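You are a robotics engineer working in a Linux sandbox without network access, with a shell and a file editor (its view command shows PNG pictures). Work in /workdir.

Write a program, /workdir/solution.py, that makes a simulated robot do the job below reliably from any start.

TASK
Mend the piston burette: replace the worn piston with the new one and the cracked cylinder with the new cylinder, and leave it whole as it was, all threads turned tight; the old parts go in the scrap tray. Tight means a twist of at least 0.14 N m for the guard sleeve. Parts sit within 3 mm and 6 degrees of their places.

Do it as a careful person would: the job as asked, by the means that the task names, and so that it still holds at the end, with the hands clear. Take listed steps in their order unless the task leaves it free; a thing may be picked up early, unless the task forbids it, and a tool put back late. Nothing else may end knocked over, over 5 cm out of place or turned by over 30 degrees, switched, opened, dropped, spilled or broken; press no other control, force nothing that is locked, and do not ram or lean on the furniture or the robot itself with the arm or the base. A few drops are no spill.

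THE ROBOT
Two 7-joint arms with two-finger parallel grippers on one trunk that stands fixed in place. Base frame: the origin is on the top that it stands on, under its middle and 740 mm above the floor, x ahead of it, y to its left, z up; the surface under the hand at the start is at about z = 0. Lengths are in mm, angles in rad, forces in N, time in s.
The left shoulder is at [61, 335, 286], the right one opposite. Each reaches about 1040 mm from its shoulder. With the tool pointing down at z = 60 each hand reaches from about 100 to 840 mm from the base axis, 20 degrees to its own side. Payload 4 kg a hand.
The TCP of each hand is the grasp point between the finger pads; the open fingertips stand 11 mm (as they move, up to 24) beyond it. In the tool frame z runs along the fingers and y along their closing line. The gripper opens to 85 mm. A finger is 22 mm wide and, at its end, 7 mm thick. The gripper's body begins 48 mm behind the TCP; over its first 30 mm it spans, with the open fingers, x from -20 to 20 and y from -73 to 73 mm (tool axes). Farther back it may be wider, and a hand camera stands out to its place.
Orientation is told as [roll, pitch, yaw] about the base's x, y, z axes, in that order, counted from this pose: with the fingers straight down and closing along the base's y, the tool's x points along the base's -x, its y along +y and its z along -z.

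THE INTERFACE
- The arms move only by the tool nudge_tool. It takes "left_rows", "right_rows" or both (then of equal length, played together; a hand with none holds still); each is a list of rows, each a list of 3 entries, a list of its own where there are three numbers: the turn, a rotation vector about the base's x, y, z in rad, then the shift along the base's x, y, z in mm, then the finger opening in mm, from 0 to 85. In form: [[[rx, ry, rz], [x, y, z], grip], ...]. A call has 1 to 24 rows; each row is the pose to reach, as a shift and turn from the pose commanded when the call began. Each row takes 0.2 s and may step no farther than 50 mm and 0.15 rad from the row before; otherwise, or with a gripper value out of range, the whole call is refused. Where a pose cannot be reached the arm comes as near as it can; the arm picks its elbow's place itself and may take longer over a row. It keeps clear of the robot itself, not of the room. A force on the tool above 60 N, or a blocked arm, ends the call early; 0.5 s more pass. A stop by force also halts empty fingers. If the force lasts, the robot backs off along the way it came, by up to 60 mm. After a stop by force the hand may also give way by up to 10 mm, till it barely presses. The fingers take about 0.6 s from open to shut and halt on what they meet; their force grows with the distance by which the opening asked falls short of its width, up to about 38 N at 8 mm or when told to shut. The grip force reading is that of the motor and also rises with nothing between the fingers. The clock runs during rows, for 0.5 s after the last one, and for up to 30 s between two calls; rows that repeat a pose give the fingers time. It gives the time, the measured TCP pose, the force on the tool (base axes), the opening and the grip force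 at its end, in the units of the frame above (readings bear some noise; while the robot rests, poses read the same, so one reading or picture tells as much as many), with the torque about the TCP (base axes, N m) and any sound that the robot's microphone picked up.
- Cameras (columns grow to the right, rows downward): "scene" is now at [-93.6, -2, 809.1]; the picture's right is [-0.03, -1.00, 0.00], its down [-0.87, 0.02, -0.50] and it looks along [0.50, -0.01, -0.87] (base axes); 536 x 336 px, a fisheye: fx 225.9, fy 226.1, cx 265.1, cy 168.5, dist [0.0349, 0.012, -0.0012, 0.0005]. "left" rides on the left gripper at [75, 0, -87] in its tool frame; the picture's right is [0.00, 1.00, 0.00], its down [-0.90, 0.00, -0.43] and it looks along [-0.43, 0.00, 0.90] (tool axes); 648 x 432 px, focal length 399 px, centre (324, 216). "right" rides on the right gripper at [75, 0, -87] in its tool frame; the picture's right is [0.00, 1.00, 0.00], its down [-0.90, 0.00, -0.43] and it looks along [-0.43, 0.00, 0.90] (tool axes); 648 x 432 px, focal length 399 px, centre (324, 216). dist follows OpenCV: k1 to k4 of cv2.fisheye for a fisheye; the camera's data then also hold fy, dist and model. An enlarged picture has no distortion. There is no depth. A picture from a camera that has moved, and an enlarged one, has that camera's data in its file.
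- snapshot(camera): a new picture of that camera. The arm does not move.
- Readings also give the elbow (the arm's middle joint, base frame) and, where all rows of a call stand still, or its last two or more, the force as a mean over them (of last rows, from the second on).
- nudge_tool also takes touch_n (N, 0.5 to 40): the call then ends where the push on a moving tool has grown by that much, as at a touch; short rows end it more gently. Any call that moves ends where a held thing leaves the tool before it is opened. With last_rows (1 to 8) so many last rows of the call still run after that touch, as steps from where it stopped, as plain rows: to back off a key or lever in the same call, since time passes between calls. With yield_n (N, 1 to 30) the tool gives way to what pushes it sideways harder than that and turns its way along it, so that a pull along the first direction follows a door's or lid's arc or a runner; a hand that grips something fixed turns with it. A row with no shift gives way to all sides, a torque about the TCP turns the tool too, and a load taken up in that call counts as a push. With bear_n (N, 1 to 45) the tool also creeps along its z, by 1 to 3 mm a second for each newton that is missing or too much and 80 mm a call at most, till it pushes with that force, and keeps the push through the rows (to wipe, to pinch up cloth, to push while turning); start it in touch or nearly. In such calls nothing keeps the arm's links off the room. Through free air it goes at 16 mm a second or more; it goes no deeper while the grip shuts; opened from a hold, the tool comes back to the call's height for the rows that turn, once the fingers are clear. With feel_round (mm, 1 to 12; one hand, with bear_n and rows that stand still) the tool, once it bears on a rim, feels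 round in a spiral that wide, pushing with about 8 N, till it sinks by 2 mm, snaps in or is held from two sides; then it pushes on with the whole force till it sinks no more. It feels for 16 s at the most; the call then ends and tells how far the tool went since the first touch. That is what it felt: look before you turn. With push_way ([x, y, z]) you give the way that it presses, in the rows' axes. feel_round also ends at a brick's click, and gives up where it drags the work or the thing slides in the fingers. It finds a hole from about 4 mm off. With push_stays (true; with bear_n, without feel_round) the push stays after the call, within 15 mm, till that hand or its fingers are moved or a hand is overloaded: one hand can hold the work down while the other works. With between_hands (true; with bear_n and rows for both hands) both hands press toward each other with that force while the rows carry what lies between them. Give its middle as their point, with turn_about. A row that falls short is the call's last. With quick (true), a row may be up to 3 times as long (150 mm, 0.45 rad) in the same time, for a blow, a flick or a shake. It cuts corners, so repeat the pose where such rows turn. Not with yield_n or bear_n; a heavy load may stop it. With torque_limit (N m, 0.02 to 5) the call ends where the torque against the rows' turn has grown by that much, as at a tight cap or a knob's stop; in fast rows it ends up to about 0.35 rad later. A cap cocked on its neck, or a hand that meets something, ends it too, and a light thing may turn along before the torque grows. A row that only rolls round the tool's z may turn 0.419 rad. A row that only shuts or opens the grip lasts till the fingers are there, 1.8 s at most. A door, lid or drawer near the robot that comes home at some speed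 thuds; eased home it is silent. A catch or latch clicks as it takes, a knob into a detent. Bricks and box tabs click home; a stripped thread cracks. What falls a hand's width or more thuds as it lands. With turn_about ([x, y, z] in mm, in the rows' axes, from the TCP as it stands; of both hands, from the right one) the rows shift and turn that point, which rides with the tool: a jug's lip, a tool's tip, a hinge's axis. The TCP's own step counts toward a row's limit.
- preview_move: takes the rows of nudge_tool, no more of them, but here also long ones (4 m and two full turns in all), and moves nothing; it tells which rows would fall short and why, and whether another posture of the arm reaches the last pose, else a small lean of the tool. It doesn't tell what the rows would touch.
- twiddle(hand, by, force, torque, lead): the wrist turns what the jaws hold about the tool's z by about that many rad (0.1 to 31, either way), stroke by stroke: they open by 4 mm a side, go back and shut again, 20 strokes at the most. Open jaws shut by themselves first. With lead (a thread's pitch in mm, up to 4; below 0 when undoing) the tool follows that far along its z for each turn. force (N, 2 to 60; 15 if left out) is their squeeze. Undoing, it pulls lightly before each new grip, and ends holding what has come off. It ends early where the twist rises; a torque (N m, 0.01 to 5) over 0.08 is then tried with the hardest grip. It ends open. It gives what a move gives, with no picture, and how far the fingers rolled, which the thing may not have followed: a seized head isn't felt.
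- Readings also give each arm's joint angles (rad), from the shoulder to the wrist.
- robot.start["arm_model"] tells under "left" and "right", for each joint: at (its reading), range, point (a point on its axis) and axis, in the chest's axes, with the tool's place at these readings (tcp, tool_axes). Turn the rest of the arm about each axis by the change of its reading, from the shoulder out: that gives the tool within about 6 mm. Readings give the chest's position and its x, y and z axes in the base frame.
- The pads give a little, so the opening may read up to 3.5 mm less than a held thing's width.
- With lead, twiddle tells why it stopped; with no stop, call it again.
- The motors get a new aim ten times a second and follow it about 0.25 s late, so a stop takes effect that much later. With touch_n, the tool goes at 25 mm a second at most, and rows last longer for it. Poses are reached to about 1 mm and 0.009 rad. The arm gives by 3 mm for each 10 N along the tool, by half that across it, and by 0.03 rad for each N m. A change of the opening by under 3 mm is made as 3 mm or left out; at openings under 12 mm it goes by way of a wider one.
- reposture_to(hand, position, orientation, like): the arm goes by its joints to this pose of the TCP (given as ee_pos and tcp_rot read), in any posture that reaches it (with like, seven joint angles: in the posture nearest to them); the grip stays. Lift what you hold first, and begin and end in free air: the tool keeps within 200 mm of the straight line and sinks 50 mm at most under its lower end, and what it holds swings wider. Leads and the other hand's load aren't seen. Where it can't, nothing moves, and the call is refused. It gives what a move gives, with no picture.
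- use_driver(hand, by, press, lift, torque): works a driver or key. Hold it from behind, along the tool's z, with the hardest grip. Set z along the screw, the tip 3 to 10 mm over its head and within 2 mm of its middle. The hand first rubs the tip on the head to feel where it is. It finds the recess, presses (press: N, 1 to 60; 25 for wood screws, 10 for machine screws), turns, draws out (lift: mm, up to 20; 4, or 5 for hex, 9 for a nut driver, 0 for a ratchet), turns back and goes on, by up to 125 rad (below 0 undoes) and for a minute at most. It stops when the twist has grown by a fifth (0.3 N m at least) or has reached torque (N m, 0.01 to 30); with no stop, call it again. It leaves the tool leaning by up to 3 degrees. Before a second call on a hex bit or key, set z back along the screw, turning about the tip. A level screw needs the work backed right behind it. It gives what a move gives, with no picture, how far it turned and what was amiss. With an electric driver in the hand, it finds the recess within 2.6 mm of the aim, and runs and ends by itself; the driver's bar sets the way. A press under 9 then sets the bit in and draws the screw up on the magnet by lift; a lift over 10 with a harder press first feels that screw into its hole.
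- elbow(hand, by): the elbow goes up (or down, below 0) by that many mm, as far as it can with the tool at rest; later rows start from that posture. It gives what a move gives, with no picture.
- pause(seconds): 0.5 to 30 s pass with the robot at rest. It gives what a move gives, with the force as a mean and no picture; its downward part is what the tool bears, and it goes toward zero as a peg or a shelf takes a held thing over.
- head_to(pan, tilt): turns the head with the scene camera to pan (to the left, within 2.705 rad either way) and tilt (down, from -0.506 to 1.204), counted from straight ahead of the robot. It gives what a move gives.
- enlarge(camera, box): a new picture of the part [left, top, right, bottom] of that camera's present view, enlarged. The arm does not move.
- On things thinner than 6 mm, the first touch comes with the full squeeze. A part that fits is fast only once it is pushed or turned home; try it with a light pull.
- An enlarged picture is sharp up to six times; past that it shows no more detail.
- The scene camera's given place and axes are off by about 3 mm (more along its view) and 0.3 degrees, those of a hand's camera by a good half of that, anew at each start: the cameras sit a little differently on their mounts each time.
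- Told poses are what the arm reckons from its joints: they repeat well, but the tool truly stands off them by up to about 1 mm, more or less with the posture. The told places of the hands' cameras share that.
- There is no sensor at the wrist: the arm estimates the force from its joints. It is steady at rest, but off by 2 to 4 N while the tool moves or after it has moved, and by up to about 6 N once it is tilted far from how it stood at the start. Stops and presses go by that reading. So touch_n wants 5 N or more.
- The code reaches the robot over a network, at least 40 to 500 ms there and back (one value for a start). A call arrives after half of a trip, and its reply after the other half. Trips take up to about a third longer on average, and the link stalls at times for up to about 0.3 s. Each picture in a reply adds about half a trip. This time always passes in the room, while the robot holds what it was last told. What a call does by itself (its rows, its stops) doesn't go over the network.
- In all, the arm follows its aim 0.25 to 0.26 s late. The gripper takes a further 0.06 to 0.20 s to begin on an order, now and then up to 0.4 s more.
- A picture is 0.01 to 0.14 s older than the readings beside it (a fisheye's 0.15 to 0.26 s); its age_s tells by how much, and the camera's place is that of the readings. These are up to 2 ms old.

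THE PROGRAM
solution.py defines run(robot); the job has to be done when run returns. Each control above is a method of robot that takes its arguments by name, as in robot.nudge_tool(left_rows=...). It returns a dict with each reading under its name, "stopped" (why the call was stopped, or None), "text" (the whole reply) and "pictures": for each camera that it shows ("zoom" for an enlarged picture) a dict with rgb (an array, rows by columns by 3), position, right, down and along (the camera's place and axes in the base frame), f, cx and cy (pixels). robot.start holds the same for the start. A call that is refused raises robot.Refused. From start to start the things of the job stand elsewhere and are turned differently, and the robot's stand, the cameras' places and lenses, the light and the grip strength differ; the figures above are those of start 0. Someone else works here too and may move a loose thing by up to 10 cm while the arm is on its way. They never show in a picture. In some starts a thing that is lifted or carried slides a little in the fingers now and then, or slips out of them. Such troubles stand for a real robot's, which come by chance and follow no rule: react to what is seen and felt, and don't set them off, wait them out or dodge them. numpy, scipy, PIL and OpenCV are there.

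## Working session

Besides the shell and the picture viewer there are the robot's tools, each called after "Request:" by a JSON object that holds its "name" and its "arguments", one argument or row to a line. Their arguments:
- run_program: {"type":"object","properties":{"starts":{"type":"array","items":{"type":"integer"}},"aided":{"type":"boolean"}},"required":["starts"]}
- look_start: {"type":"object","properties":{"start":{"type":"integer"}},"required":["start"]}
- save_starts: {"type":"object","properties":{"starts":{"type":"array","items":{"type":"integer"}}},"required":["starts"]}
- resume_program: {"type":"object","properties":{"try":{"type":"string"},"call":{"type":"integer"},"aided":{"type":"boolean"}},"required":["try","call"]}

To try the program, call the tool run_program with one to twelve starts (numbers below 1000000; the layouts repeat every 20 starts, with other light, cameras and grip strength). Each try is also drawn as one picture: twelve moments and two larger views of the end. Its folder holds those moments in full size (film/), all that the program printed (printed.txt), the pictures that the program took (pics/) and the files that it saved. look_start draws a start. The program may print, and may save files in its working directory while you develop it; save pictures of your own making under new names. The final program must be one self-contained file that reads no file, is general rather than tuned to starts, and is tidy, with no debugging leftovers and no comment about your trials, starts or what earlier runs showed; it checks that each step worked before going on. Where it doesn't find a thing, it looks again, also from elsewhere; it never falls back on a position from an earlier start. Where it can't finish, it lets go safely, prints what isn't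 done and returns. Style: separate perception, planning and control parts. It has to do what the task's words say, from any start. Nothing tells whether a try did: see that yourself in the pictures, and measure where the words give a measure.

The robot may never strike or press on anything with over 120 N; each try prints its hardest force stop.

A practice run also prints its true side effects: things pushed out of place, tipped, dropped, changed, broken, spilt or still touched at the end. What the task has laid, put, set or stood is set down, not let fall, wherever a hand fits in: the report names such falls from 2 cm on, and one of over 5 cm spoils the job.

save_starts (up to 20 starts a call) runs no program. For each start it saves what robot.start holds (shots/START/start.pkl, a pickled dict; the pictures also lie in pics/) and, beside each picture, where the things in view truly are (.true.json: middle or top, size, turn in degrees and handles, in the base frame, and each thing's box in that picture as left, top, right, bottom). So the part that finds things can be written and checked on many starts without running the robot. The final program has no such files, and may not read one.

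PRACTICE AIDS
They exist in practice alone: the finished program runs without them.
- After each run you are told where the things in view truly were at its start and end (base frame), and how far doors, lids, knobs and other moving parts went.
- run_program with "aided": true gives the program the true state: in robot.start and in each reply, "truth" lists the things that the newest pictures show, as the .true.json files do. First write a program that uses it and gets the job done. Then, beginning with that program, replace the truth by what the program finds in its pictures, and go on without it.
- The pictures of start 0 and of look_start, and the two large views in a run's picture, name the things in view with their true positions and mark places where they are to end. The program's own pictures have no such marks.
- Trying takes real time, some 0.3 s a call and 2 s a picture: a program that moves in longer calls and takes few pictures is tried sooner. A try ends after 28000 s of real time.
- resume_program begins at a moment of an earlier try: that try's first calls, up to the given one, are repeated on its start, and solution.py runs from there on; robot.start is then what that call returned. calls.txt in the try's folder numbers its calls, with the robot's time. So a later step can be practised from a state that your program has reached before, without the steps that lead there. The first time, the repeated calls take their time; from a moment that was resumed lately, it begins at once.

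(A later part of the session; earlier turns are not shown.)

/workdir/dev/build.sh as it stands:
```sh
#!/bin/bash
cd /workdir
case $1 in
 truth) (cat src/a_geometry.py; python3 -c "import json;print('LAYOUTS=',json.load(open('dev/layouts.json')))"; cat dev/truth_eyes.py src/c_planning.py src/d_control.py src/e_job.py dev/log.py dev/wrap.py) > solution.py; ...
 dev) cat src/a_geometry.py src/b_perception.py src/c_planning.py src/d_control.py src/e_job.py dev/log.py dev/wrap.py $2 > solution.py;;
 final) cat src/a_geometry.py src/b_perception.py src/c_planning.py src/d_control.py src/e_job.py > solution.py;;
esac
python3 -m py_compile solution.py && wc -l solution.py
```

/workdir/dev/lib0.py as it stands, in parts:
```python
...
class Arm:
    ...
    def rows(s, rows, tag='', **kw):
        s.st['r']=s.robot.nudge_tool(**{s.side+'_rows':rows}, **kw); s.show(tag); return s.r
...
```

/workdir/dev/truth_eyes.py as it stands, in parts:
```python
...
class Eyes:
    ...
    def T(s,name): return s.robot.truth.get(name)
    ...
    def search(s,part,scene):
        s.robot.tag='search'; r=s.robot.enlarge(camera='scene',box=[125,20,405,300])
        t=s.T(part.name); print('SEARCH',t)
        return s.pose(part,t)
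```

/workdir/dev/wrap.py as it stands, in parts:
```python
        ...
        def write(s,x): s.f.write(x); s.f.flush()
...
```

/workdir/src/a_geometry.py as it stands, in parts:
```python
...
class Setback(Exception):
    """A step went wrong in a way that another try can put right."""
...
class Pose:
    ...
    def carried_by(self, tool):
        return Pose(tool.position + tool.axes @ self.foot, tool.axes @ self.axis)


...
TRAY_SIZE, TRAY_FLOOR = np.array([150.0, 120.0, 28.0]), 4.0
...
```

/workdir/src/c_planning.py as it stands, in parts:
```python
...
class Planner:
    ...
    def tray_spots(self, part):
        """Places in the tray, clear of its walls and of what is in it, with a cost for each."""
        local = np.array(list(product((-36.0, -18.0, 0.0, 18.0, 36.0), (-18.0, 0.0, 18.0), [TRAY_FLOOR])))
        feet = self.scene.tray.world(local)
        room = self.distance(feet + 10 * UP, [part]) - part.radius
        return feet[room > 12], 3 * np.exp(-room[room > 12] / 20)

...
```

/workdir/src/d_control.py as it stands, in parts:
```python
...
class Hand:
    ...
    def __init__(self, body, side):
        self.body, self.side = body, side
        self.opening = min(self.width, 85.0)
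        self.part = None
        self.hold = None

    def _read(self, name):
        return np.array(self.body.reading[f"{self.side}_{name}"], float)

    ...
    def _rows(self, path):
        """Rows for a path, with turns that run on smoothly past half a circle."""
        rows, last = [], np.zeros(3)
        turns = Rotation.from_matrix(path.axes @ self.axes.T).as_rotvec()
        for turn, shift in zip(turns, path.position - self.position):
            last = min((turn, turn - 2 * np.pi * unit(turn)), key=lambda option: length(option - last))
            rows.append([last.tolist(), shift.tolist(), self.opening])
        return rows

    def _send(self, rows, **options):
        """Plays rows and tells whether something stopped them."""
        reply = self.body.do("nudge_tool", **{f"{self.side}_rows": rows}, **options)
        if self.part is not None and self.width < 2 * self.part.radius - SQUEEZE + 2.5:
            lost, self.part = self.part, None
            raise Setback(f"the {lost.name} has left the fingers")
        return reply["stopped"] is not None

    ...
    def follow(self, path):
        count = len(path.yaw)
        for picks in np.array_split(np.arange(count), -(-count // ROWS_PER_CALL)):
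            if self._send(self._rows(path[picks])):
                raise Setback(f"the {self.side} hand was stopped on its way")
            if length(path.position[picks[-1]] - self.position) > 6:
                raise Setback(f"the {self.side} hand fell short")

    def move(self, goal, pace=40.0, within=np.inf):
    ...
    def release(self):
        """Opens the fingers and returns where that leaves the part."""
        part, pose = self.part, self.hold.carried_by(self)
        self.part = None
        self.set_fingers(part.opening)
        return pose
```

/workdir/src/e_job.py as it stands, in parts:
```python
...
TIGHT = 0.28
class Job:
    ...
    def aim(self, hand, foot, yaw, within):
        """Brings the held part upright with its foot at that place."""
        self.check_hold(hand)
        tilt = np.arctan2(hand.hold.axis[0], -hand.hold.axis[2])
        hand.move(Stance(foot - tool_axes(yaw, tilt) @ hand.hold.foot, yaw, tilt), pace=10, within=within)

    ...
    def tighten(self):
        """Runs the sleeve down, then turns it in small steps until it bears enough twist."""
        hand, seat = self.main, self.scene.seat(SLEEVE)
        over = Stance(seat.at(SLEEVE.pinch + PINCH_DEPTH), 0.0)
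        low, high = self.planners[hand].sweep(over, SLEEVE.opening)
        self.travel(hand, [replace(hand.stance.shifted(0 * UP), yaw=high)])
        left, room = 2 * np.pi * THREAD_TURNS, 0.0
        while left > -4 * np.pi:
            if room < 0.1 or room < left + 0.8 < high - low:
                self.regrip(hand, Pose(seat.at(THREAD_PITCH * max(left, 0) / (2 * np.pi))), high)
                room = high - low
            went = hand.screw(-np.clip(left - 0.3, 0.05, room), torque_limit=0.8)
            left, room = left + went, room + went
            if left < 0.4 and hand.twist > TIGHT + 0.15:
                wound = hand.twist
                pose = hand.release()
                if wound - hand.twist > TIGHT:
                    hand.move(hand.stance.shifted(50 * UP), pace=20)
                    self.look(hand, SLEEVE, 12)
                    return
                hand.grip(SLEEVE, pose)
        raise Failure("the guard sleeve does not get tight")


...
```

```bash
cd /workdir; ls runs/022_start20 | head -5; sed -e 's/stopped in row/STOP/; s/the force on the tool changed.*//; s/ el\[.*\]//' runs/022_start20/log.txt | grep -v "enlarge" | cut -c1-170 | sed -n '1,135p'
```

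```text
calls.txt
film
film.png
log.txt
pics
  #1 nudge l20  t4.6 [487.7, 205.5, 488.0] [-0.002, 0.393, 1.372] F[0.9, 0.8, -1.8] Mz-0.22 w85.1 g0.0 j7 1.564
  #2 nudge l20  t9.2 [539.3, 329.6, 599.7] [-0.004, 0.897, 3.133] F[-1.3, -0.6, -3.7] Mz0.18 w85.1 g0.0 j7 0.094
  #3 nudge r20  t13.8 [461.7, -284.6, 495.9] [-0.003, 0.431, -1.508] F[-1.2, -1.6, -0.1] Mz-0.27 w85.1 g0.1 j7 1.393
  #4 nudge r19  t18.2 [539.9, -330.4, 600.6] [0.001, 0.897, -3.142] F[-4.2, -0.1, -0.2] Mz-0.16 w85.1 g0.1 j7 0.471
  #5 head_ r0 {'pan': 0.0, 'tilt': 1.15} t19.6 [540.0, -330.0, 600.7] [0.001, 0.897, -3.14] F[-4.3, -0.1, -0.2] Mz-0.15 w85.1 g0.1 j7 0.471
  #8 nudge l23  t25.3 [208.2, 0.3, 238.3] [-0.002, 0.005, -1.887] F[1.0, 2.3, -0.3] Mz0.03 w85.1 g0.0 j7 -2.752
  #11 nudge l18  t29.7 [207.7, -0.6, 173.5] [0.0, -0.003, 2.794] F[1.5, -0.2, 0.5] Mz0.11 w85.1 g0.0 j7 -1.581
  #14 nudge l18  t34.1 [208.2, 1.1, 237.8] [0.002, 0.002, 1.197] F[0.0, 0.3, -1.5] Mz0.06 w85.1 g0.0 j7 -0.222
  #17 nudge l18  t38.6 [207.8, -0.0, 173.0] [-0.002, -0.002, -0.412] F[1.3, 1.2, 0.3] Mz-0.01 w85.1 g0.0 j7 1.173
  #20 nudge l13  t42.1 [208.5, -0.4, 205.4] [0.0, -0.007, 0.759] F[0.2, 1.0, -0.1] Mz-0.25 w66.6 g0.1 j7 0.187
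  #21 nudge l13  t45.4 [207.6, -0.0, 238.7] [-0.004, 0.003, 1.915] F[0.9, 0.6, -2.8] Mz-0.19 w66.6 g0.0 j7 -0.696
  #23 nudge l1  t46.3 [207.7, 0.1, 237.4] [0.005, 0.0, 1.923] F[0.6, 0.9, -1.6] Mz-0.1 w66.6 g0.0 j7 -0.698
  #25 nudge l17  t50.5 [207.9, -0.5, 128.0] [-0.002, 0.004, 1.921] F[0.8, 1.7, 2.5] Mz0.26 w66.6 g0.0 j7 -0.866
  #26 nudge l13  t53.6 [208.3, 0.2, 127.8] [0.0, 0.005, 0.751] F[-0.4, 0.3, -1.8] Mz0.12 w66.6 g0.1 j7 0.145
  #27 nudge l13  t56.9 [208.2, -0.1, 128.2] [-0.004, -0.004, -0.403] F[-1.1, 2.1, -1.2] Mz-0.18 w66.6 g0.1 j7 1.18
  #28 nudge l1  t57.9 [208.2, -0.2, 128.2] [0.005, 0.0, -0.41] F[-2.3, 1.4, 0.0] Mz-0.17 w66.6 g0.0 j7 1.192
  #29 nudge l2  t59.8 [208.4, -0.0, 128.6] [0.005, 0.0, -0.41] F[1.4, 1.1, 2.7] Mz-0.22 w49.6 g41.8 j7 1.192
  #30 nudge l17  t63.8 [208.2, 0.1, 129.0] [0.005, 0.003, 1.991] F[1.3, 1.2, 3.9] Mz-0.14 w49.6 g41.2 j7 -0.923
  #31 nudge l17  t67.8 [208.3, 0.0, 130.1] [0.007, 0.0, -1.889] F[0.4, -0.7, 1.7] Mz-0.14 w49.6 g41.9 j7 -2.808
  #32 nudge l2  t69.2 [208.4, 0.1, 129.1] [0.007, 0.0, -1.889] F[0.1, -0.7, -1.6] Mz-0.17 w65.9 g0.1 j7 -2.81
  #33 nudge l18  t73.3 [208.4, 0.0, 130.0] [0.0, 0.0, -3.091] F[-1.4, -0.6, -1.5] Mz-0.08 w65.9 g0.1 j7 -1.841
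  #34 nudge l18  t77.5 [207.7, -0.2, 129.1] [-0.002, 0.004, 0.789] F[-0.1, 1.0, -0.7] Mz0.02 w65.9 g0.0 j7 0.127
  #35 nudge l18  t81.7 [208.0, 0.8, 129.5] [-0.002, -0.004, -0.403] F[0.7, 0.7, -1.2] Mz0.13 w65.9 g0.2 j7 1.196
  #36 nudge l1  t82.5 [207.7, -0.7, 129.5] [0.003, 0.0, -0.41] F[1.0, 1.5, 1.0] Mz-0.02 w65.9 g0.1 j7 1.206
  #37 nudge l1  t83.3 [208.2, 0.1, 129.6] [0.002, -0.002, -0.408] F[0.1, 2.6, -0.2] Mz-0.14 w65.9 g0.0 j7 1.204
  #38 nudge l2  t85.2 [208.2, -0.0, 129.8] [0.002, -0.002, -0.408] F[0.0, 3.2, 2.5] Mz-0.14 w49.3 g33.7 j7 1.204
  #39 nudge l17  t89.2 [208.4, 0.1, 130.6] [0.0, 0.003, 1.991] F[1.2, 1.5, 0.1] Mz-0.04 w49.3 g34.0 j7 -0.888
  #40 nudge l17  t93.2 [208.4, 0.4, 131.5] [0.004, -0.002, -1.89] F[1.5, 1.1, 4.3] Mz-0.1 w49.3 g34.1 j7 -2.793
  #41 nudge l2  t94.4 [208.2, 0.4, 130.2] [0.004, -0.002, -1.888] F[1.3, 2.1, 1.7] Mz0.03 w65.6 g0.0 j7 -2.796
  #42 nudge l18  t98.6 [207.9, 0.1, 130.6] [-0.005, 0.0, -3.091] F[0.0, -0.5, 0.5] Mz-0.03 w65.6 g0.1 j7 -1.834
  #43 nudge l18  t102.8 [208.3, 0.1, 130.5] [0.0, 0.005, 0.792] F[1.5, -0.2, 0.7] Mz-0.1 w65.6 g0.1 j7 0.133
  #44 nudge l18  t107.0 [208.3, 0.0, 131.9] [-0.003, -0.007, -0.405] F[0.6, 0.8, -0.2] Mz0.17 w65.6 g0.0 j7 1.197
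  #45 nudge l1  t107.8 [207.1, -0.3, 130.6] [0.006, -0.003, -0.405] F[1.7, 1.6, 0.7] Mz0.04 w65.6 g0.0 j7 1.197
  #46 nudge l1  t108.6 [208.7, 0.2, 131.7] [0.002, 0.005, -0.405] F[1.5, 1.0, 0.3] Mz-0.15 w65.6 g0.1 j7 1.21
  #47 nudge l1  t109.4 [208.0, 0.2, 130.7] [-0.005, 0.002, -0.414] F[1.9, 1.6, 2.1] Mz0.02 w65.6 g0.1 j7 1.211
  #48 nudge l2  t111.3 [208.0, 0.3, 130.7] [-0.005, 0.002, -0.414] F[1.6, 0.5, 1.9] Mz0.08 w48.6 g33.9 j7 1.211
  #49 nudge l17  t115.3 [208.4, 0.0, 131.4] [-0.007, 0.002, 1.995] F[0.8, 0.2, 0.2] Mz-0.13 w48.6 g33.2 j7 -0.894
  #50 nudge l17  t119.3 [208.2, 0.5, 132.2] [-0.006, 0.002, -1.894] F[1.3, 2.9, -0.3] Mz-0.19 w48.6 g33.2 j7 -2.777
  #51 nudge l2  t120.5 [207.7, 0.2, 132.2] [-0.006, 0.002, -1.894] F[0.2, 2.2, -0.3] Mz-0.2 w66.9 g0.1 j7 -2.779
  #52 nudge l18  t124.7 [208.0, 0.1, 132.6] [0.0, 0.0, -3.092] F[0.4, 0.7, -0.6] Mz-0.13 w66.9 g0.0 j7 -1.843
  #53 nudge l18  t128.9 [208.0, -0.1, 133.0] [0.0, 0.005, 0.784] F[0.6, 1.5, -1.3] Mz-0.1 w66.9 g0.1 j7 0.133
  #54 nudge l18  t133.2 [207.5, 0.1, 132.2] [0.004, -0.005, -0.4] F[0.4, 0.7, 1.1] Mz0.05 w66.9 g0.0 j7 1.187
  #55 nudge l1  t134.0 [208.8, -0.0, 133.3] [0.0, 0.003, -0.408] F[0.3, 1.1, 0.1] Mz-0.18 w66.9 g0.1 j7 1.208
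  #56 nudge l1  t134.8 [207.6, 0.0, 132.1] [0.0, 0.003, -0.408] F[1.4, 1.3, 0.7] Mz-0.11 w66.9 g0.0 j7 1.203
  #57 nudge l2  t136.5 [207.4, 0.5, 132.1] [-0.002, -0.005, -0.408] F[0.5, 2.5, -0.3] Mz0.03 w49.3 g42.3 j7 1.194
  #58 nudge l17  t140.5 [208.7, -0.9, 132.8] [-0.004, 0.0, 1.995] F[2.8, -1.8, -1.4] Mz0.12 w49.3 g42.0 j7 -0.894
  #59 nudge l17  t144.7 [207.6, 0.1, 133.7] [-0.002, -0.006, -1.892] F[-0.4, 0.6, -1.3] Mz0.0 w49.3 g41.5 j7 -2.787
  #60 nudge l10 {'touch_n': 9} t147.3 [207.9, 0.2, 143.8] [0.0, -0.006, -1.894] F[-0.7, 1.5, -2.2] Mz-0.13 w49.3 g41.5 j7 -2.766
  #61 nudge l7 {'touch_n': 40} t149.3 [207.7, -0.0, 157.8] [0.0, -0.006, -1.892] F[0.9, -0.1, -1.0] Mz-0.1 w49.3 g41.8 j7 -2.742
  #62 nudge l7  t151.3 [207.9, -0.2, 237.7] [0.0, 0.002, -1.892] F[-0.9, 2.4, -1.3] Mz-0.07 w49.3 g41.9 j7 -2.634
  #65 nudge l18  t155.9 [135.2, -72.8, 240.5] [-0.005, 0.0, 2.792] F[1.5, 0.8, -2.0] Mz-0.06 w49.3 g41.9 j7 -1.553
  #66 nudge l18  t160.3 [88.5, -120.5, 130.1] [0.004, -0.005, 1.75] F[1.9, 1.6, -0.1] Mz0.2 w49.3 g41.5 j7 -0.897
  #68 nudge l7  t162.4 [88.3, -121.0, 89.4] [-0.005, -0.005, 1.742] F[1.0, 0.4, -0.1] Mz0.06 w49.3 g41.6 j7 -0.939
  #69 nudge l13 {'touch_n': 8} t165.3 [88.0, -121.9, 80.6] [-0.005, -0.005, 1.742] F[0.0, 2.2, 2.4] Mz0.02 w49.3 g41.7 j7 -0.955 STOP 11 (left hand): 
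  #70 nudge l2  t166.5 [88.3, -120.8, 80.7] [-0.005, -0.005, 1.742] F[1.8, -0.7, -0.2] Mz-0.06 w65.9 g0.1 j7 -0.956
  #71 nudge l4  t167.9 [87.7, -121.0, 131.1] [0.004, -0.007, 1.742] F[0.2, 0.5, -0.1] Mz-0.22 w65.9 g0.0 j7 -0.883
  #74 nudge l8  t170.4 [208.2, -0.3, 237.3] [0.0, 0.001, 1.918] F[-1.6, 1.7, -2.0] Mz-0.15 w44.2 g0.1 j7 -0.677
  #76 nudge l4  t172.0 [207.5, 0.7, 181.0] [0.0, 0.0, 1.918] F[1.8, -0.4, 0.1] Mz-0.07 w44.2 g0.1 j7 -0.756
  #78 nudge l7  t174.2 [208.2, -0.1, 137.9] [0.0, -0.002, 1.927] F[0.0, 1.4, 0.3] Mz0.14 w44.2 g0.0 j7 -0.833
  #79 nudge l2  t176.1 [208.2, -0.0, 138.0] [0.0, -0.002, 1.927] F[0.0, 1.4, 0.4] Mz0.15 w28.2 g41.6 j7 -0.833
  #80 nudge l7 {'touch_n': 40} t178.1 [209.0, -0.6, 152.3] [0.0, 0.0, 1.927] F[1.7, 3.1, -2.7] Mz-0.11 w28.2 g42.2 j7 -0.805
  #81 nudge l3  t179.2 [207.7, 0.3, 181.7] [-0.002, 0.0, 1.927] F[1.3, 0.2, -0.4] Mz-0.1 w28.2 g41.5 j7 -0.754
  #84 nudge l8  t181.8 [247.8, -120.2, 77.0] [0.004, 0.0, 1.569] F[1.7, 1.1, 2.0] Mz-0.12 w28.2 g42.3 j7 -0.438
  #86 nudge l6  t183.8 [247.7, -119.8, 38.6] [-0.005, 0.0, 1.571] F[-0.5, 0.0, 0.3] Mz0.05 w28.2 g42.0 j7 -0.478
  #87 nudge l12 {'touch_n': 8} t186.6 [247.8, -120.4, 31.3] [-0.005, 0.0, 1.571] F[1.6, -0.3, 0.9] Mz0.16 w28.2 g42.0 j7 -0.483 STOP 11 (left hand): 
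  #88 nudge l2  t187.8 [247.8, -120.4, 31.2] [-0.005, 0.0, 1.571] F[1.7, -0.4, 0.7] Mz0.16 w44.5 g0.0 j7 -0.483
  #89 nudge l4  t189.2 [248.2, -119.9, 78.9] [0.005, 0.0, 1.571] F[-0.8, 1.1, -1.3] Mz-0.04 w44.5 g0.1 j7 -0.421
  #92 nudge l8  t191.7 [208.2, 0.1, 209.1] [-0.005, -0.002, 1.92] F[0.0, -1.0, -1.0] Mz-0.15 w41.3 g0.0 j7 -0.695
  #94 nudge l3  t193.2 [207.7, -0.5, 166.0] [0.004, -0.009, 1.918] F[1.4, 1.2, 1.0] Mz0.19 w41.3 g0.3 j7 -0.759
  #96 nudge l9  t195.9 [207.9, 0.2, 110.5] [-0.002, 0.004, 1.918] F[0.6, 1.7, 1.4] Mz0.23 w41.3 g0.0 j7 -0.864
  #97 nudge l2  t197.8 [208.2, 0.2, 110.4] [-0.003, 0.004, 1.918] F[-0.4, 0.6, 1.1] Mz0.19 w25.9 g42.6 j7 -0.864
  #98 nudge l7 {'touch_n': 40} t200.6 [208.3, 0.9, 123.5] [-0.002, 0.005, 1.918] F[0.6, 0.6, -0.7] Mz0.0 w25.9 g42.0 j7 -0.838
  #99 nudge l4  t202.0 [207.5, 0.2, 166.3] [-0.002, 0.007, 1.918] F[1.2, 0.5, -2.2] Mz-0.17 w25.9 g41.7 j7 -0.766
  #102 nudge l12  t206.2 [217.8, -250.1, 116.8] [0.004, -0.003, 2.443] F[2.5, 0.4, 0.4] Mz0.05 w25.9 g41.7 j7 -1.087
  #104 nudge l6  t208.2 [218.3, -250.2, 77.2] [-0.002, 0.003, 2.443] F[2.1, 2.3, -0.2] Mz-0.08 w25.9 g41.8 j7 -1.122
  #105 nudge l12 {'touch_n': 8} t211.0 [218.3, -250.2, 69.8] [-0.002, 0.003, 2.443] F[0.7, 1.6, 1.0] Mz0.03 w25.9 g42.1 j7 -1.124 STOP 11 (left hand): 
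  #106 nudge l2  t212.2 [218.3, -250.3, 69.7] [-0.002, 0.003, 2.443] F[0.7, 1.3, 0.8] Mz0.02 w41.6 g0.1 j7 -1.124
  #107 nudge l4  t213.6 [217.9, -250.5, 117.2] [0.002, 0.005, 2.444] F[0.0, 0.4, -3.5] Mz-0.1 w41.6 g0.0 j7 -1.089
  #110 nudge l11  t216.7 [208.5, 0.6, 190.4] [0.002, 0.003, 1.918] F[1.2, -0.3, 0.6] Mz-0.06 w35.5 g0.1 j7 -0.7
  #112 nudge l4  t218.3 [206.9, -0.8, 125.0] [-0.003, -0.004, 1.924] F[0.2, 2.6, 1.1] Mz0.01 w35.5 g0.0 j7 -0.827
  #114 nudge l6  t220.2 [208.6, 0.2, 91.3] [-0.002, 0.003, 1.915] F[0.6, 0.6, -0.5] Mz0.14 w35.5 g0.1 j7 -0.878
  #115 nudge l2  t222.2 [208.6, 0.3, 91.3] [-0.002, 0.003, 1.915] F[0.5, 0.8, -0.3] Mz0.09 w19.8 g43.5 j7 -0.878
  #116 nudge l7 {'touch_n': 40} t224.2 [209.1, -0.1, 105.1] [-0.002, 0.003, 1.916] F[1.0, 0.2, -2.0] Mz-0.03 w19.8 g43.0 j7 -0.848
  #117 nudge l2  t225.2 [208.2, -0.1, 125.3] [0.004, -0.003, 1.923] F[-0.1, 0.0, -0.8] Mz-0.07 w19.8 g42.9 j7 -0.813
  #120 nudge l13  t228.7 [217.7, -213.6, 71.4] [-0.002, 0.002, 1.569] F[-1.8, 1.1, 0.6] Mz0.02 w19.8 g42.7 j7 -0.375
  #122 nudge l5  t230.4 [217.8, -213.7, 43.0] [-0.002, 0.002, 1.569] F[0.7, 1.8, 1.9] Mz0.28 w19.8 g42.5 j7 -0.391
  #123 nudge l13 {'touch_n': 8} t233.8 [218.2, -214.3, 34.3] [-0.002, 0.003, 1.569] F[-1.4, 1.0, 1.0] Mz0.0 w19.8 g42.5 j7 -0.4 STOP 13 (left hand): 
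  #124 nudge l2  t235.1 [218.2, -214.2, 34.3] [-0.002, 0.003, 1.569] F[-1.4, 1.2, 0.5] Mz0.0 w36.5 g0.1 j7 -0.4
  #125 nudge l3  t236.3 [217.8, -214.0, 72.4] [-0.002, 0.003, 1.569] F[-0.2, 0.5, -1.2] Mz-0.14 w36.5 g0.0 j7 -0.372
  #128 nudge l18  t240.7 [307.6, -87.2, 130.1] [0.002, 0.004, 0.176] F[-0.1, -1.2, 1.3] Mz-0.2 w36.5 g0.0 j7 1.052
  #130 nudge l4  t242.6 [306.3, -88.5, 67.5] [0.004, 0.004, 0.176] F[-0.9, 1.7, 0.3] Mz0.11 w36.5 g0.0 j7 0.998
  #132 nudge l6  t244.6 [307.3, -87.9, 30.1] [0.002, -0.005, 0.169] F[0.7, 1.6, 0.8] Mz0.06 w36.5 g0.1 j7 0.976
  #133 nudge l2  t246.5 [307.3, -87.9, 30.1] [0.002, -0.005, 0.169] F[0.7, 1.5, 0.9] Mz0.06 w19.8 g42.6 j7 0.976
  #134 nudge l3  t247.7 [306.9, -88.1, 68.0] [-0.007, -0.003, 0.169] F[0.5, 0.1, -0.6] Mz-0.13 w19.8 g42.6 j7 0.998
  #137 nudge l24  t253.3 [207.2, 1.0, 125.7] [0.002, 0.0, 1.92] F[0.4, 0.7, 2.2] Mz-0.01 w19.8 g42.3 j7 -0.784
  #139 nudge l3  t254.7 [208.1, -0.1, 108.8] [-0.001, -0.009, 1.921] F[0.3, 1.7, -0.5] Mz0.05 w19.8 g42.7 j7 -0.808
  #140 nudge l1  t255.5 [208.2, -0.0, 108.9] [0.0, 0.0, 1.922] F[0.6, 2.4, 0.1] Mz0.14 w19.8 g42.6 j7 -0.81
  #141 nudge l1  t256.3 [208.2, -0.1, 108.9] [-0.002, -0.009, 1.921] F[1.1, 2.4, 1.4] Mz0.07 w19.8 g42.7 j7 -0.806
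  #142 nudge l1  t257.1 [208.2, 1.0, 109.7] [0.0, 0.0, 1.922] F[0.9, 0.0, -0.7] Mz-0.12 w19.8 g42.6 j7 -0.808
  #143 nudge l10 {'touch_n': 7} t259.7 [208.1, 0.1, 99.6] [0.0, 0.0, 1.922] F[2.4, 0.2, 3.1] Mz-0.03 w19.8 g42.8 j7 -0.827
  #144 nudge l13 {'touch_n': 8} t262.6 [208.2, 0.2, 91.1] [0.002, 0.0, 1.922] F[0.7, -0.7, 2.9] Mz0.12 w19.8 g42.9 j7 -0.857 STOP 12 (left hand): 
  #145 nudge l2  t263.8 [208.2, 0.3, 91.0] [0.0, 0.0, 1.922] F[0.6, -0.1, 2.4] Mz0.12 w36.5 g0.1 j7 -0.857
  #146 nudge l3  t265.0 [207.5, 0.3, 129.3] [0.002, 0.002, 1.92] F[0.6, 1.4, 1.4] Mz-0.12 w36.5 g0.2 j7 -0.777
  #149 nudge l11  t268.2 [249.1, 266.7, 165.2] [0.0, -0.267, 2.796] F[0.7, 1.4, -0.7] Mz-0.1 w42.2 g0.0 j7 -0.684
  #151 nudge l4  t269.8 [247.7, 265.6, 110.2] [0.005, -0.264, 2.784] F[0.6, 1.0, 1.9] Mz0.07 w42.2 g0.0 j7 -0.799
  #153 nudge l7  t271.9 [248.8, 266.2, 65.7] [-0.003, -0.26, 2.794] F[1.7, 0.5, 1.3] Mz-0.02 w42.2 g0.1 j7 -0.939
  #154 nudge l2  t273.6 [248.8, 266.2, 65.8] [-0.003, -0.258, 2.794] F[1.7, 0.5, 1.5] Mz-0.02 w25.9 g42.1 j7 -0.939
  #155 nudge l4  t275.0 [248.2, 266.2, 111.5] [-0.002, -0.262, 2.794] F[2.1, 1.4, 0.4] Mz-0.04 w25.9 g41.4 j7 -0.798
  #158 nudge l16  t279.2 [277.1, 122.5, 165.2] [0.0, -0.265, 1.661] F[1.6, 0.4, 0.5] Mz-0.07 w25.9 g41.9 j7 -0.291
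  #159 nudge l15  t282.8 [304.7, -21.8, 113.0] [-0.004, -0.256, 0.524] F[1.3, -0.6, -0.6] Mz0.09 w25.9 g41.8 j7 0.473
  #161 nudge l6  t284.7 [306.5, -21.5, 74.0] [0.004, -0.26, 0.522] F[0.0, -0.1, -1.2] Mz0.2 w25.9 g42.0 j7 0.429
  #162 nudge l13 {'touch_n': 8} t287.7 [306.3, -21.7, 65.8] [0.004, -0.26, 0.522] F[-0.1, 0.3, 0.2] Mz0.14 w25.9 g41.7 j7 0.422 STOP 12 (left hand): 
  #163 nudge l2  t288.9 [306.3, -21.7, 65.8] [0.004, -0.26, 0.522] F[0.1, 0.3, -0.1] Mz0.15 w41.6 g0.1 j7 0.422
  #164 nudge l4  t290.3 [306.7, -21.2, 112.9] [0.004, -0.258, 0.522] F[1.3, 1.5, -1.4] Mz0.13 w41.6 g0.1 j7 0.483
  #167 nudge l4  t292.0 [307.9, -20.4, 165.0] [-0.003, 0.003, 0.351] F[0.1, 0.3, -0.6] Mz-0.09 w41.6 g0.1 j7 0.852
  #169 nudge l4  t293.6 [307.6, -19.6, 111.5] [0.002, 0.0, 0.347] F[0.6, -0.3, 1.0] Mz0.12 w41.6 g0.1 j7 0.806
  #171 nudge l7  t295.7 [307.9, -19.7, 65.4] [0.002, 0.0, 0.347] F[0.8, -0.5, 0.0] Mz-0.1 w41.6 g0.0 j7 0.764
  #172 nudge l2  t297.6 [307.9, -19.7, 65.6] [0.002, 0.0, 0.347] F[0.6, -0.9, -0.1] Mz-0.09 w25.6 g42.3 j7 0.766
  #173 nudge l4  t299.1 [308.2, -20.1, 112.1] [0.002, 0.0, 0.347] F[1.4, 2.3, -1.4] Mz-0.13 w25.6 g42.3 j7 0.808
  #176 nudge l21  t304.1 [207.6, -0.4, 166.4] [-0.005, -0.004, 1.92] F[1.7, 0.9, -0.6] Mz0.04 w25.6 g42.0 j7 -0.744
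  #178 nudge l2  t305.3 [208.1, -0.3, 156.3] [-0.002, 0.001, 1.92] F[0.2, 1.3, 1.3] Mz0.25 w25.6 g42.1 j7 -0.757
  #179 nudge l10 {'touch_n': 7} t307.9 [208.3, 0.2, 146.5] [-0.002, 0.001, 1.92] F[1.0, 1.6, 1.1] Mz0.08 w25.6 g42.0 j7 -0.784
  #180 nudge l9 {'touch_n': 15} t310.3 [208.3, -0.2, 121.7] [-0.002, 0.001, 1.92] F[-1.1, 1.6, 1.6] Mz-0.05 w25.6 g42.2 j7 -0.824
  #181 nudge l22 {'touch_n': 36} t315.3 [208.4, -1.3, 109.0] [-0.007, 0.007, 1.918] F[-0.9, 4.7, 32.9] Mz-0.16 w25.6 g42.1 j7 -0.848
  #182 nudge l2  t316.9 [208.4, -1.3, 109.0] [-0.005, 0.007, 1.918] F[-0.1, 0.6, 0.8] Mz-0.16 w41.6 g0.0 j7 -0.846
  #183 nudge l4  t318.3 [207.9, -0.2, 143.2] [0.002, 0.005, 1.918] F[2.1, 1.5, -1.5] Mz-0.03 w41.6 g0.1 j7 -0.778
Trying again: the left hand fell short.
  #184 nudge l4  t319.7 [208.1, 0.5, 192.7] [0.002, 0.005, 1.918] F[-0.1, 1.8, -1.3] Mz-0.09 w41.6 g0.2 j7 -0.686
  #186 nudge l6  t321.6 [247.6, -120.2, 130.7] [0.0, -0.008, 1.747] F[1.1, 1.4, -1.2] Mz-0.08 w44.8 g0.2 j7 -0.515
  #188 nudge l4  t323.2 [248.5, -120.3, 77.9] [0.0, 0.002, 1.747] F[0.3, 1.1, 1.9] Mz0.13 w44.8 g0.1 j7 -0.572
  #190 nudge l8  t325.5 [248.1, -120.3, 31.2] [0.0, 0.002, 1.747] F[0.6, 0.4, 0.1] Mz0.05 w44.8 g0.2 j7 -0.616
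  #191 nudge l2  t327.4 [248.1, -120.2, 31.3] [0.0, 0.002, 1.747] F[0.6, 0.3, 0.3] Mz0.05 w27.5 g42.0 j7 -0.616
  #192 nudge l4  t328.8 [248.1, -119.7, 78.6] [0.0, 0.002, 1.749] F[0.0, 0.7, -0.4] Mz-0.06 w27.5 g42.3 j7 -0.569
  #195 nudge l8  t331.3 [207.8, 0.5, 181.0] [0.0, -0.002, 1.913] F[1.1, 1.5, 0.4] Mz-0.14 w27.5 g42.1 j7 -0.709
  #197 nudge l5  t333.1 [208.1, -1.1, 150.0] [0.003, 0.005, 1.921] F[1.1, 0.3, 1.2] Mz0.02 w27.5 g42.2 j7 -0.759
```

View /workdir/runs/022_start20/film.png

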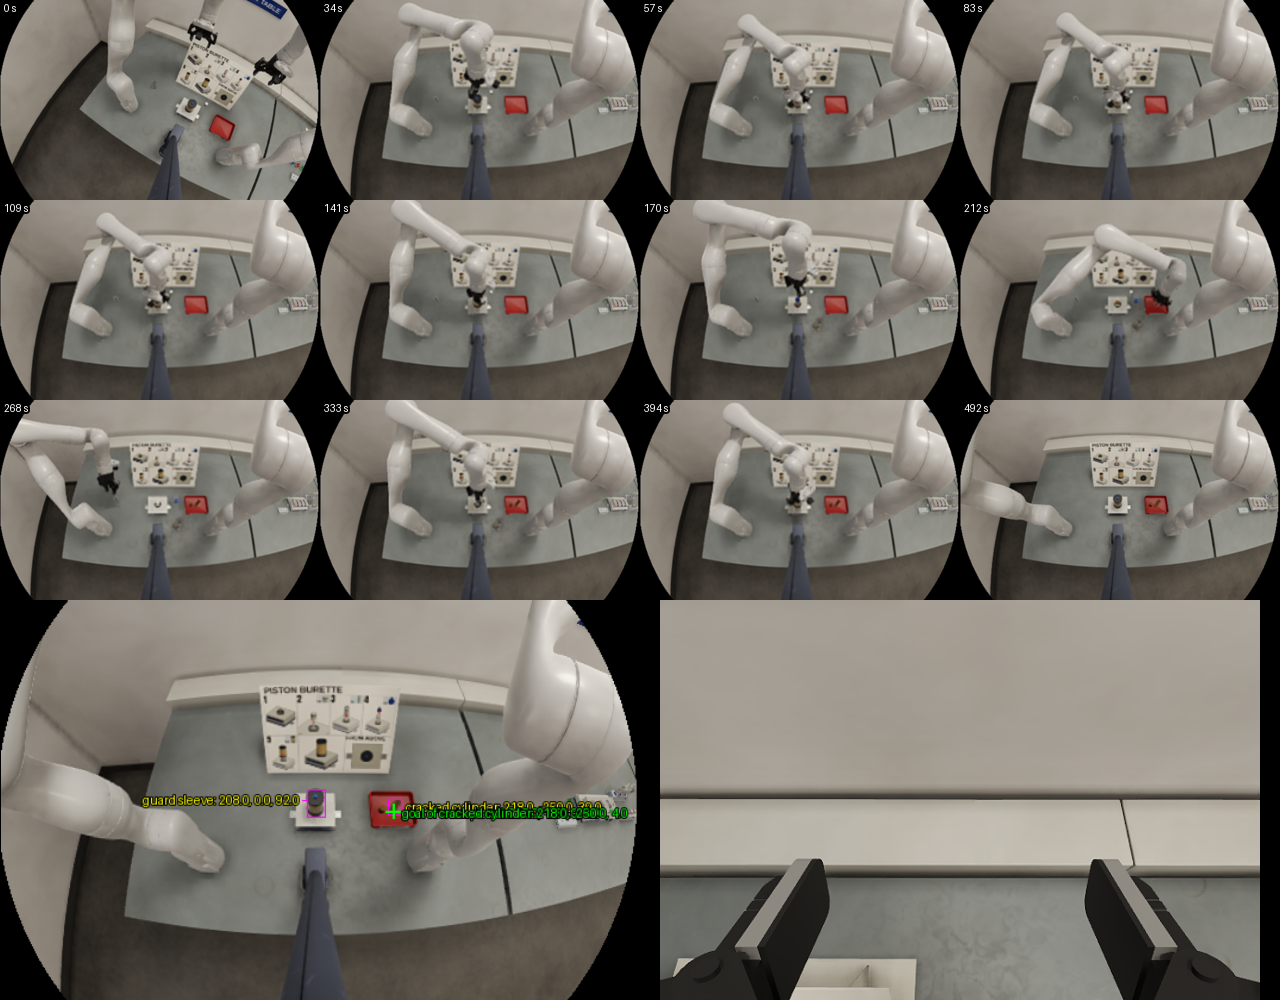

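```bash
cd /workdir; sed -e 's/stopped in row/STOP/; s/the force on the tool changed.*//; s/ el\[.*\]//' runs/022_start20/log.txt | grep -v "enlarge" | cut -c1-150 | tail -42; cat runs/022_start20/printed.txt | tail -5; du -sh runs/022_start20; df -h /workdir | tail -1
```

```text
  #232 nudge l2  t390.3 [208.2, 0.1, 132.8] [-0.004, -0.002, -0.406] F[-0.6, 0.5, -1.3] Mz-0.15 w66.6 g0.0 j7 1.211
  #233 nudge l18  t394.4 [207.7, 0.0, 133.0] [-0.002, 0.002, 0.79] F[1.7, 0.9, 0.2] Mz-0.05 w66.6 g0.0 j7 0.148
  #234 nudge l18  t398.6 [207.8, 0.0, 132.5] [0.005, -0.004, -3.089] F[1.6, 0.6, -0.1] Mz0.03 w66.6 g0.1 j7 -1.808
  #235 nudge l18  t402.9 [208.6, 0.2, 131.9] [0.002, 0.003, -1.892] F[0.6, 0.7, 0.5] Mz0.05 w66.6 g0.0 j7 -2.775
  #236 nudge l1  t403.6 [207.6, 0.1, 133.0] [0.002, 0.002, -1.892] F[-0.2, -0.6, -1.9] Mz0.07 w66.6 g0.1 j7 -2.775
  #237 nudge l2  t405.5 [208.2, -0.0, 133.1] [0.002, 0.002, -1.89] F[1.6, 0.6, 0.1] Mz-0.01 w49.6 g41.3 j7 -2.773
  #238 nudge l17 {'torque_limit': 0.8} t409.5 [208.3, 0.4, 132.2] [0.0, 0.002, 1.999] F[-0.1, 0.2, -0.2] Mz0.22 w49.6 g41.9 j7 -0.867
  #239 nudge l17 {'torque_limit': 0.8} t413.7 [208.5, 0.1, 131.6] [0.001, -0.002, -0.403] F[3.9, 0.2, 0.0] Mz-0.02 w49.6 g41.8 j7 1.208
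  #240 nudge l2  t414.9 [207.5, -0.0, 131.5] [0.001, -0.002, -0.405] F[0.8, 0.0, 0.5] Mz-0.1 w65.9 g0.0 j7 1.204
  #241 nudge l18  t419.1 [207.8, -0.0, 131.3] [-0.005, 0.001, 0.798] F[1.0, 3.4, -2.1] Mz0.02 w65.9 g0.0 j7 0.133
  #242 nudge l18  t423.3 [208.4, 0.1, 130.5] [0.002, 0.0, -3.088] F[0.6, 1.3, 0.6] Mz-0.08 w65.9 g0.2 j7 -1.827
  #243 nudge l18  t427.5 [207.7, 0.2, 131.3] [0.002, -0.004, -1.899] F[0.6, 1.3, -1.3] Mz-0.09 w65.9 g0.0 j7 -2.775
  #244 nudge l1  t428.3 [207.8, -0.2, 131.0] [-0.002, 0.006, -1.883] F[-1.0, 0.5, -0.3] Mz-0.13 w65.9 g0.0 j7 -2.791
  #245 nudge l2  t430.2 [208.1, -0.4, 130.6] [-0.002, 0.006, -1.883] F[0.6, 0.5, 1.0] Mz0.01 w49.6 g42.4 j7 -2.791
  #246 nudge l17 {'torque_limit': 0.8} t434.2 [207.9, 0.7, 129.6] [-0.004, 0.003, 1.998] F[2.2, 4.8, 0.3] Mz-0.03 w49.6 g42.0 j7 -0.885
  #247 nudge l17 {'torque_limit': 0.8} t438.2 [209.0, -0.3, 129.1] [-0.003, -0.002, -0.4] F[3.9, 0.4, 2.0] Mz0.03 w49.6 g40.8 j7 1.203
  #248 nudge l2  t439.6 [207.9, -0.2, 129.0] [-0.004, -0.002, -0.403] F[1.0, -0.9, 0.8] Mz0.04 w65.9 g0.0 j7 1.201
  #249 nudge l18  t443.8 [208.0, -0.4, 128.8] [0.007, 0.002, 0.797] F[1.5, -0.3, -0.2] Mz0.02 w65.9 g0.1 j7 0.14
  #250 nudge l18  t448.0 [207.6, 0.2, 129.5] [-0.005, -0.002, -3.086] F[2.7, -0.9, -0.3] Mz0.01 w65.9 g0.0 j7 -1.833
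  #251 nudge l18  t452.1 [208.4, -0.4, 129.6] [0.0, 0.0, -1.893] F[0.8, 1.1, -0.5] Mz0.02 w65.9 g0.1 j7 -2.768
  #252 nudge l1  t453.0 [207.3, -0.2, 129.4] [0.0, 0.0, -1.885] F[0.5, -0.2, -1.0] Mz-0.05 w65.9 g0.0 j7 -2.777
  #253 nudge l1  t453.8 [208.8, 0.1, 129.5] [0.002, 0.0, -1.894] F[0.4, 1.4, 1.3] Mz-0.03 w65.9 g0.1 j7 -2.766
  #254 nudge l1  t454.6 [208.0, 0.3, 129.4] [0.0, 0.0, -1.894] F[0.7, 1.0, 0.3] Mz-0.04 w65.9 g0.1 j7 -2.784
  #255 nudge l2  t455.9 [208.1, 0.2, 129.5] [0.0, 0.0, -1.885] F[0.0, -1.2, -0.1] Mz0.02 w49.3 g34.2 j7 -2.791
  #256 nudge l15 {'torque_limit': 0.8} t459.5 [208.3, 0.4, 128.6] [-0.002, 0.003, 2.245] F[0.1, 2.0, 0.0] Mz0.04 w49.3 g33.1 j7 -1.084
  #257 nudge l14 {'torque_limit': 0.8} t462.9 [208.3, 0.2, 128.1] [-0.002, 0.0, 0.243] F[-2.3, 0.5, 1.6] Mz0.13 w49.3 g33.5 j7 0.621
  #258 nudge l2  t464.3 [208.3, 0.2, 128.1] [-0.002, 0.0, 0.243] F[-1.9, 0.5, 1.6] Mz0.01 w66.9 g0.0 j7 0.621
  #259 nudge l24  t469.7 [207.5, -0.3, 128.0] [-0.002, 0.002, 2.386] F[0.7, 1.1, 0.0] Mz0.07 w66.9 g0.2 j7 -1.203
  #260 nudge l23  t474.9 [208.3, 0.0, 128.2] [0.004, -0.002, -1.892] F[0.5, 1.8, 0.4] Mz-0.08 w66.9 g0.1 j7 -2.782
  #261 nudge l1  t475.7 [208.3, 0.1, 128.1] [0.004, -0.002, -1.892] F[0.5, 1.8, 0.4] Mz-0.07 w66.9 g0.0 j7 -2.782
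  #262 nudge l2  t477.4 [208.3, 0.2, 128.3] [0.0, 0.007, -1.892] F[1.7, 1.8, -0.9] Mz-0.08 w49.6 g42.0 j7 -2.784
  #263 nudge l1 {'torque_limit': 0.8} t478.2 [208.3, 0.2, 128.3] [0.0, 0.007, -1.934] F[2.0, 3.2, 1.4] Mz0.12 w49.6 g41.9 j7 -2.749
  #264 nudge l1 {'torque_limit': 0.8} t479.0 [208.3, 0.2, 128.3] [0.0, 0.007, -1.981] F[-0.1, 0.5, 1.2] Mz0.03 w49.6 g42.0 j7 -2.71
  #265 nudge l1 {'torque_limit': 0.8} t479.8 [208.3, 0.2, 128.3] [0.0, 0.007, -2.03] F[1.2, 1.5, 0.5] Mz0.13 w49.6 g41.5 j7 -2.669
  #266 nudge l1 {'torque_limit': 0.8} t480.6 [208.3, 0.2, 128.3] [0.0, 0.007, -2.082] F[0.1, -0.8, 0.4] Mz0.16 w49.6 g42.1 j7 -2.627
  #267 nudge l1 {'torque_limit': 0.8} t481.4 [208.4, 0.1, 128.3] [0.0, 0.005, -2.132] F[1.2, -0.1, 1.5] Mz0.29 w49.6 g42.1 j7 -2.594
  #268 nudge l1 {'torque_limit': 0.8} t482.2 [208.4, 0.1, 128.2] [0.0, 0.005, -2.178] F[0.2, -0.2, 2.0] Mz0.09 w49.6 g42.3 j7 -2.557
  #269 nudge l1 {'torque_limit': 0.8} t483.0 [208.4, 0.1, 128.3] [0.0, 0.005, -2.222] F[2.3, 0.9, -0.2] Mz0.44 w49.3 g42.0 j7 -2.52
  #270 nudge l2  t484.4 [207.9, 0.0, 128.2] [0.0, 0.005, -2.241] F[1.6, 0.5, -0.6] Mz-0.13 w65.9 g0.0 j7 -2.506
  #271 nudge l4  t485.8 [208.3, 0.7, 178.3] [0.002, 0.005, -2.239] F[0.6, 0.9, 0.3] Mz-0.03 w65.9 g0.0 j7 -2.424
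  #274 nudge l24  t491.5 [539.6, 329.4, 600.1] [-0.002, 0.899, -3.142] F[-0.1, 0.7, -4.8] Mz-0.03 w65.9 g0.0 j7 -0.01
The burette is mended.
Trying again: the left hand fell short.
The burette is mended. cpu 4
36M	runs/022_start20
/dev/vda        252G  1.9G   80G   3% /
```

```bash
cd /workdir; python3 - <<'E'
import re
p='src/d_control.py'; s=open(p).read()
s=s.replace('''        self.part = None
        self.hold = None

''','''        self.part = None
        self.hold = None
        self.aim = self.position, self.axes

''',1)
s=s.replace('''        turns = Rotation.from_matrix(path.axes @ self.axes.T).as_rotvec()
        for turn, shift in zip(turns, path.position - self.position):''','''        position, axes = self.aim
        turns = Rotation.from_matrix(path.axes @ axes.T).as_rotvec()
        for turn, shift in zip(turns, path.position - position):''')
s=s.replace('''**options)
        if self.part is not None and self.width''','''**options)
        turn, shift, _ = rows[-1]
        self.aim = self.aim[0] + shift, Rotation.from_rotvec(turn).as_matrix() @ self.aim[1]
        if reply["stopped"] is not None or "out of reach" in reply["text"]:
            self.aim = self.position, self.axes
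        if self.part is not None and self.width''')
s=s.replace('''                raise Setback(f"the {self.side} hand fell short")
''','''                self.aim = self.position, self.axes
                raise Setback(f"the {self.side} hand fell short")
            self._trim()

    def _trim(self):
        """Draws the remembered aim a little toward the measured pose, so that it cannot drift."""
        position, axes = self.aim
        error = Rotation.from_matrix(self.axes @ axes.T).as_rotvec()
        self.aim = position + 0.3 * (self.position - position), Rotation.from_rotvec(0.3 * error).as_matrix() @ axes
''')
s=s.replace('''        part, pose = self.part, self.hold.carried_by(self)
        self.part = None
''','''        if self.position[2] - self.aim[0][2] > 2:
            self._send([[[0, 0, 0], (self.position - self.aim[0]).tolist(), self.opening]])
        part, pose = self.part, self.hold.carried_by(self)
        self.part = None
''')
open(p,'w').write(s)
p='src/c_planning.py'; s=open(p).read()
s=s.replace("product((-36.0, -18.0, 0.0, 18.0, 36.0), (-18.0, 0.0, 18.0), [TRAY_FLOOR])","product((-36.0, -26.0, 26.0, 36.0), (-18.0, 0.0, 18.0), [TRAY_FLOOR])")
open(p,'w').write(s)
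p='src/e_job.py'; s=open(p).read()
s=s.replace("hand.twist > TIGHT + 0.15","hand.twist > TIGHT + 0.25")
open(p,'w').write(s)
p='dev/truth_eyes.py'; s=open(p).read()
s=s.replace("""        t=s.T(part.name); print('SEARCH',t)
""","""        t=s.T(part.name); print('SEARCH',t)
        s.robot.enlarge(camera='scene',box=[180,100,340,260])
""")
open(p,'w').write(s)
E
dev/build.sh truth
```

```text
1033 solution.py
```

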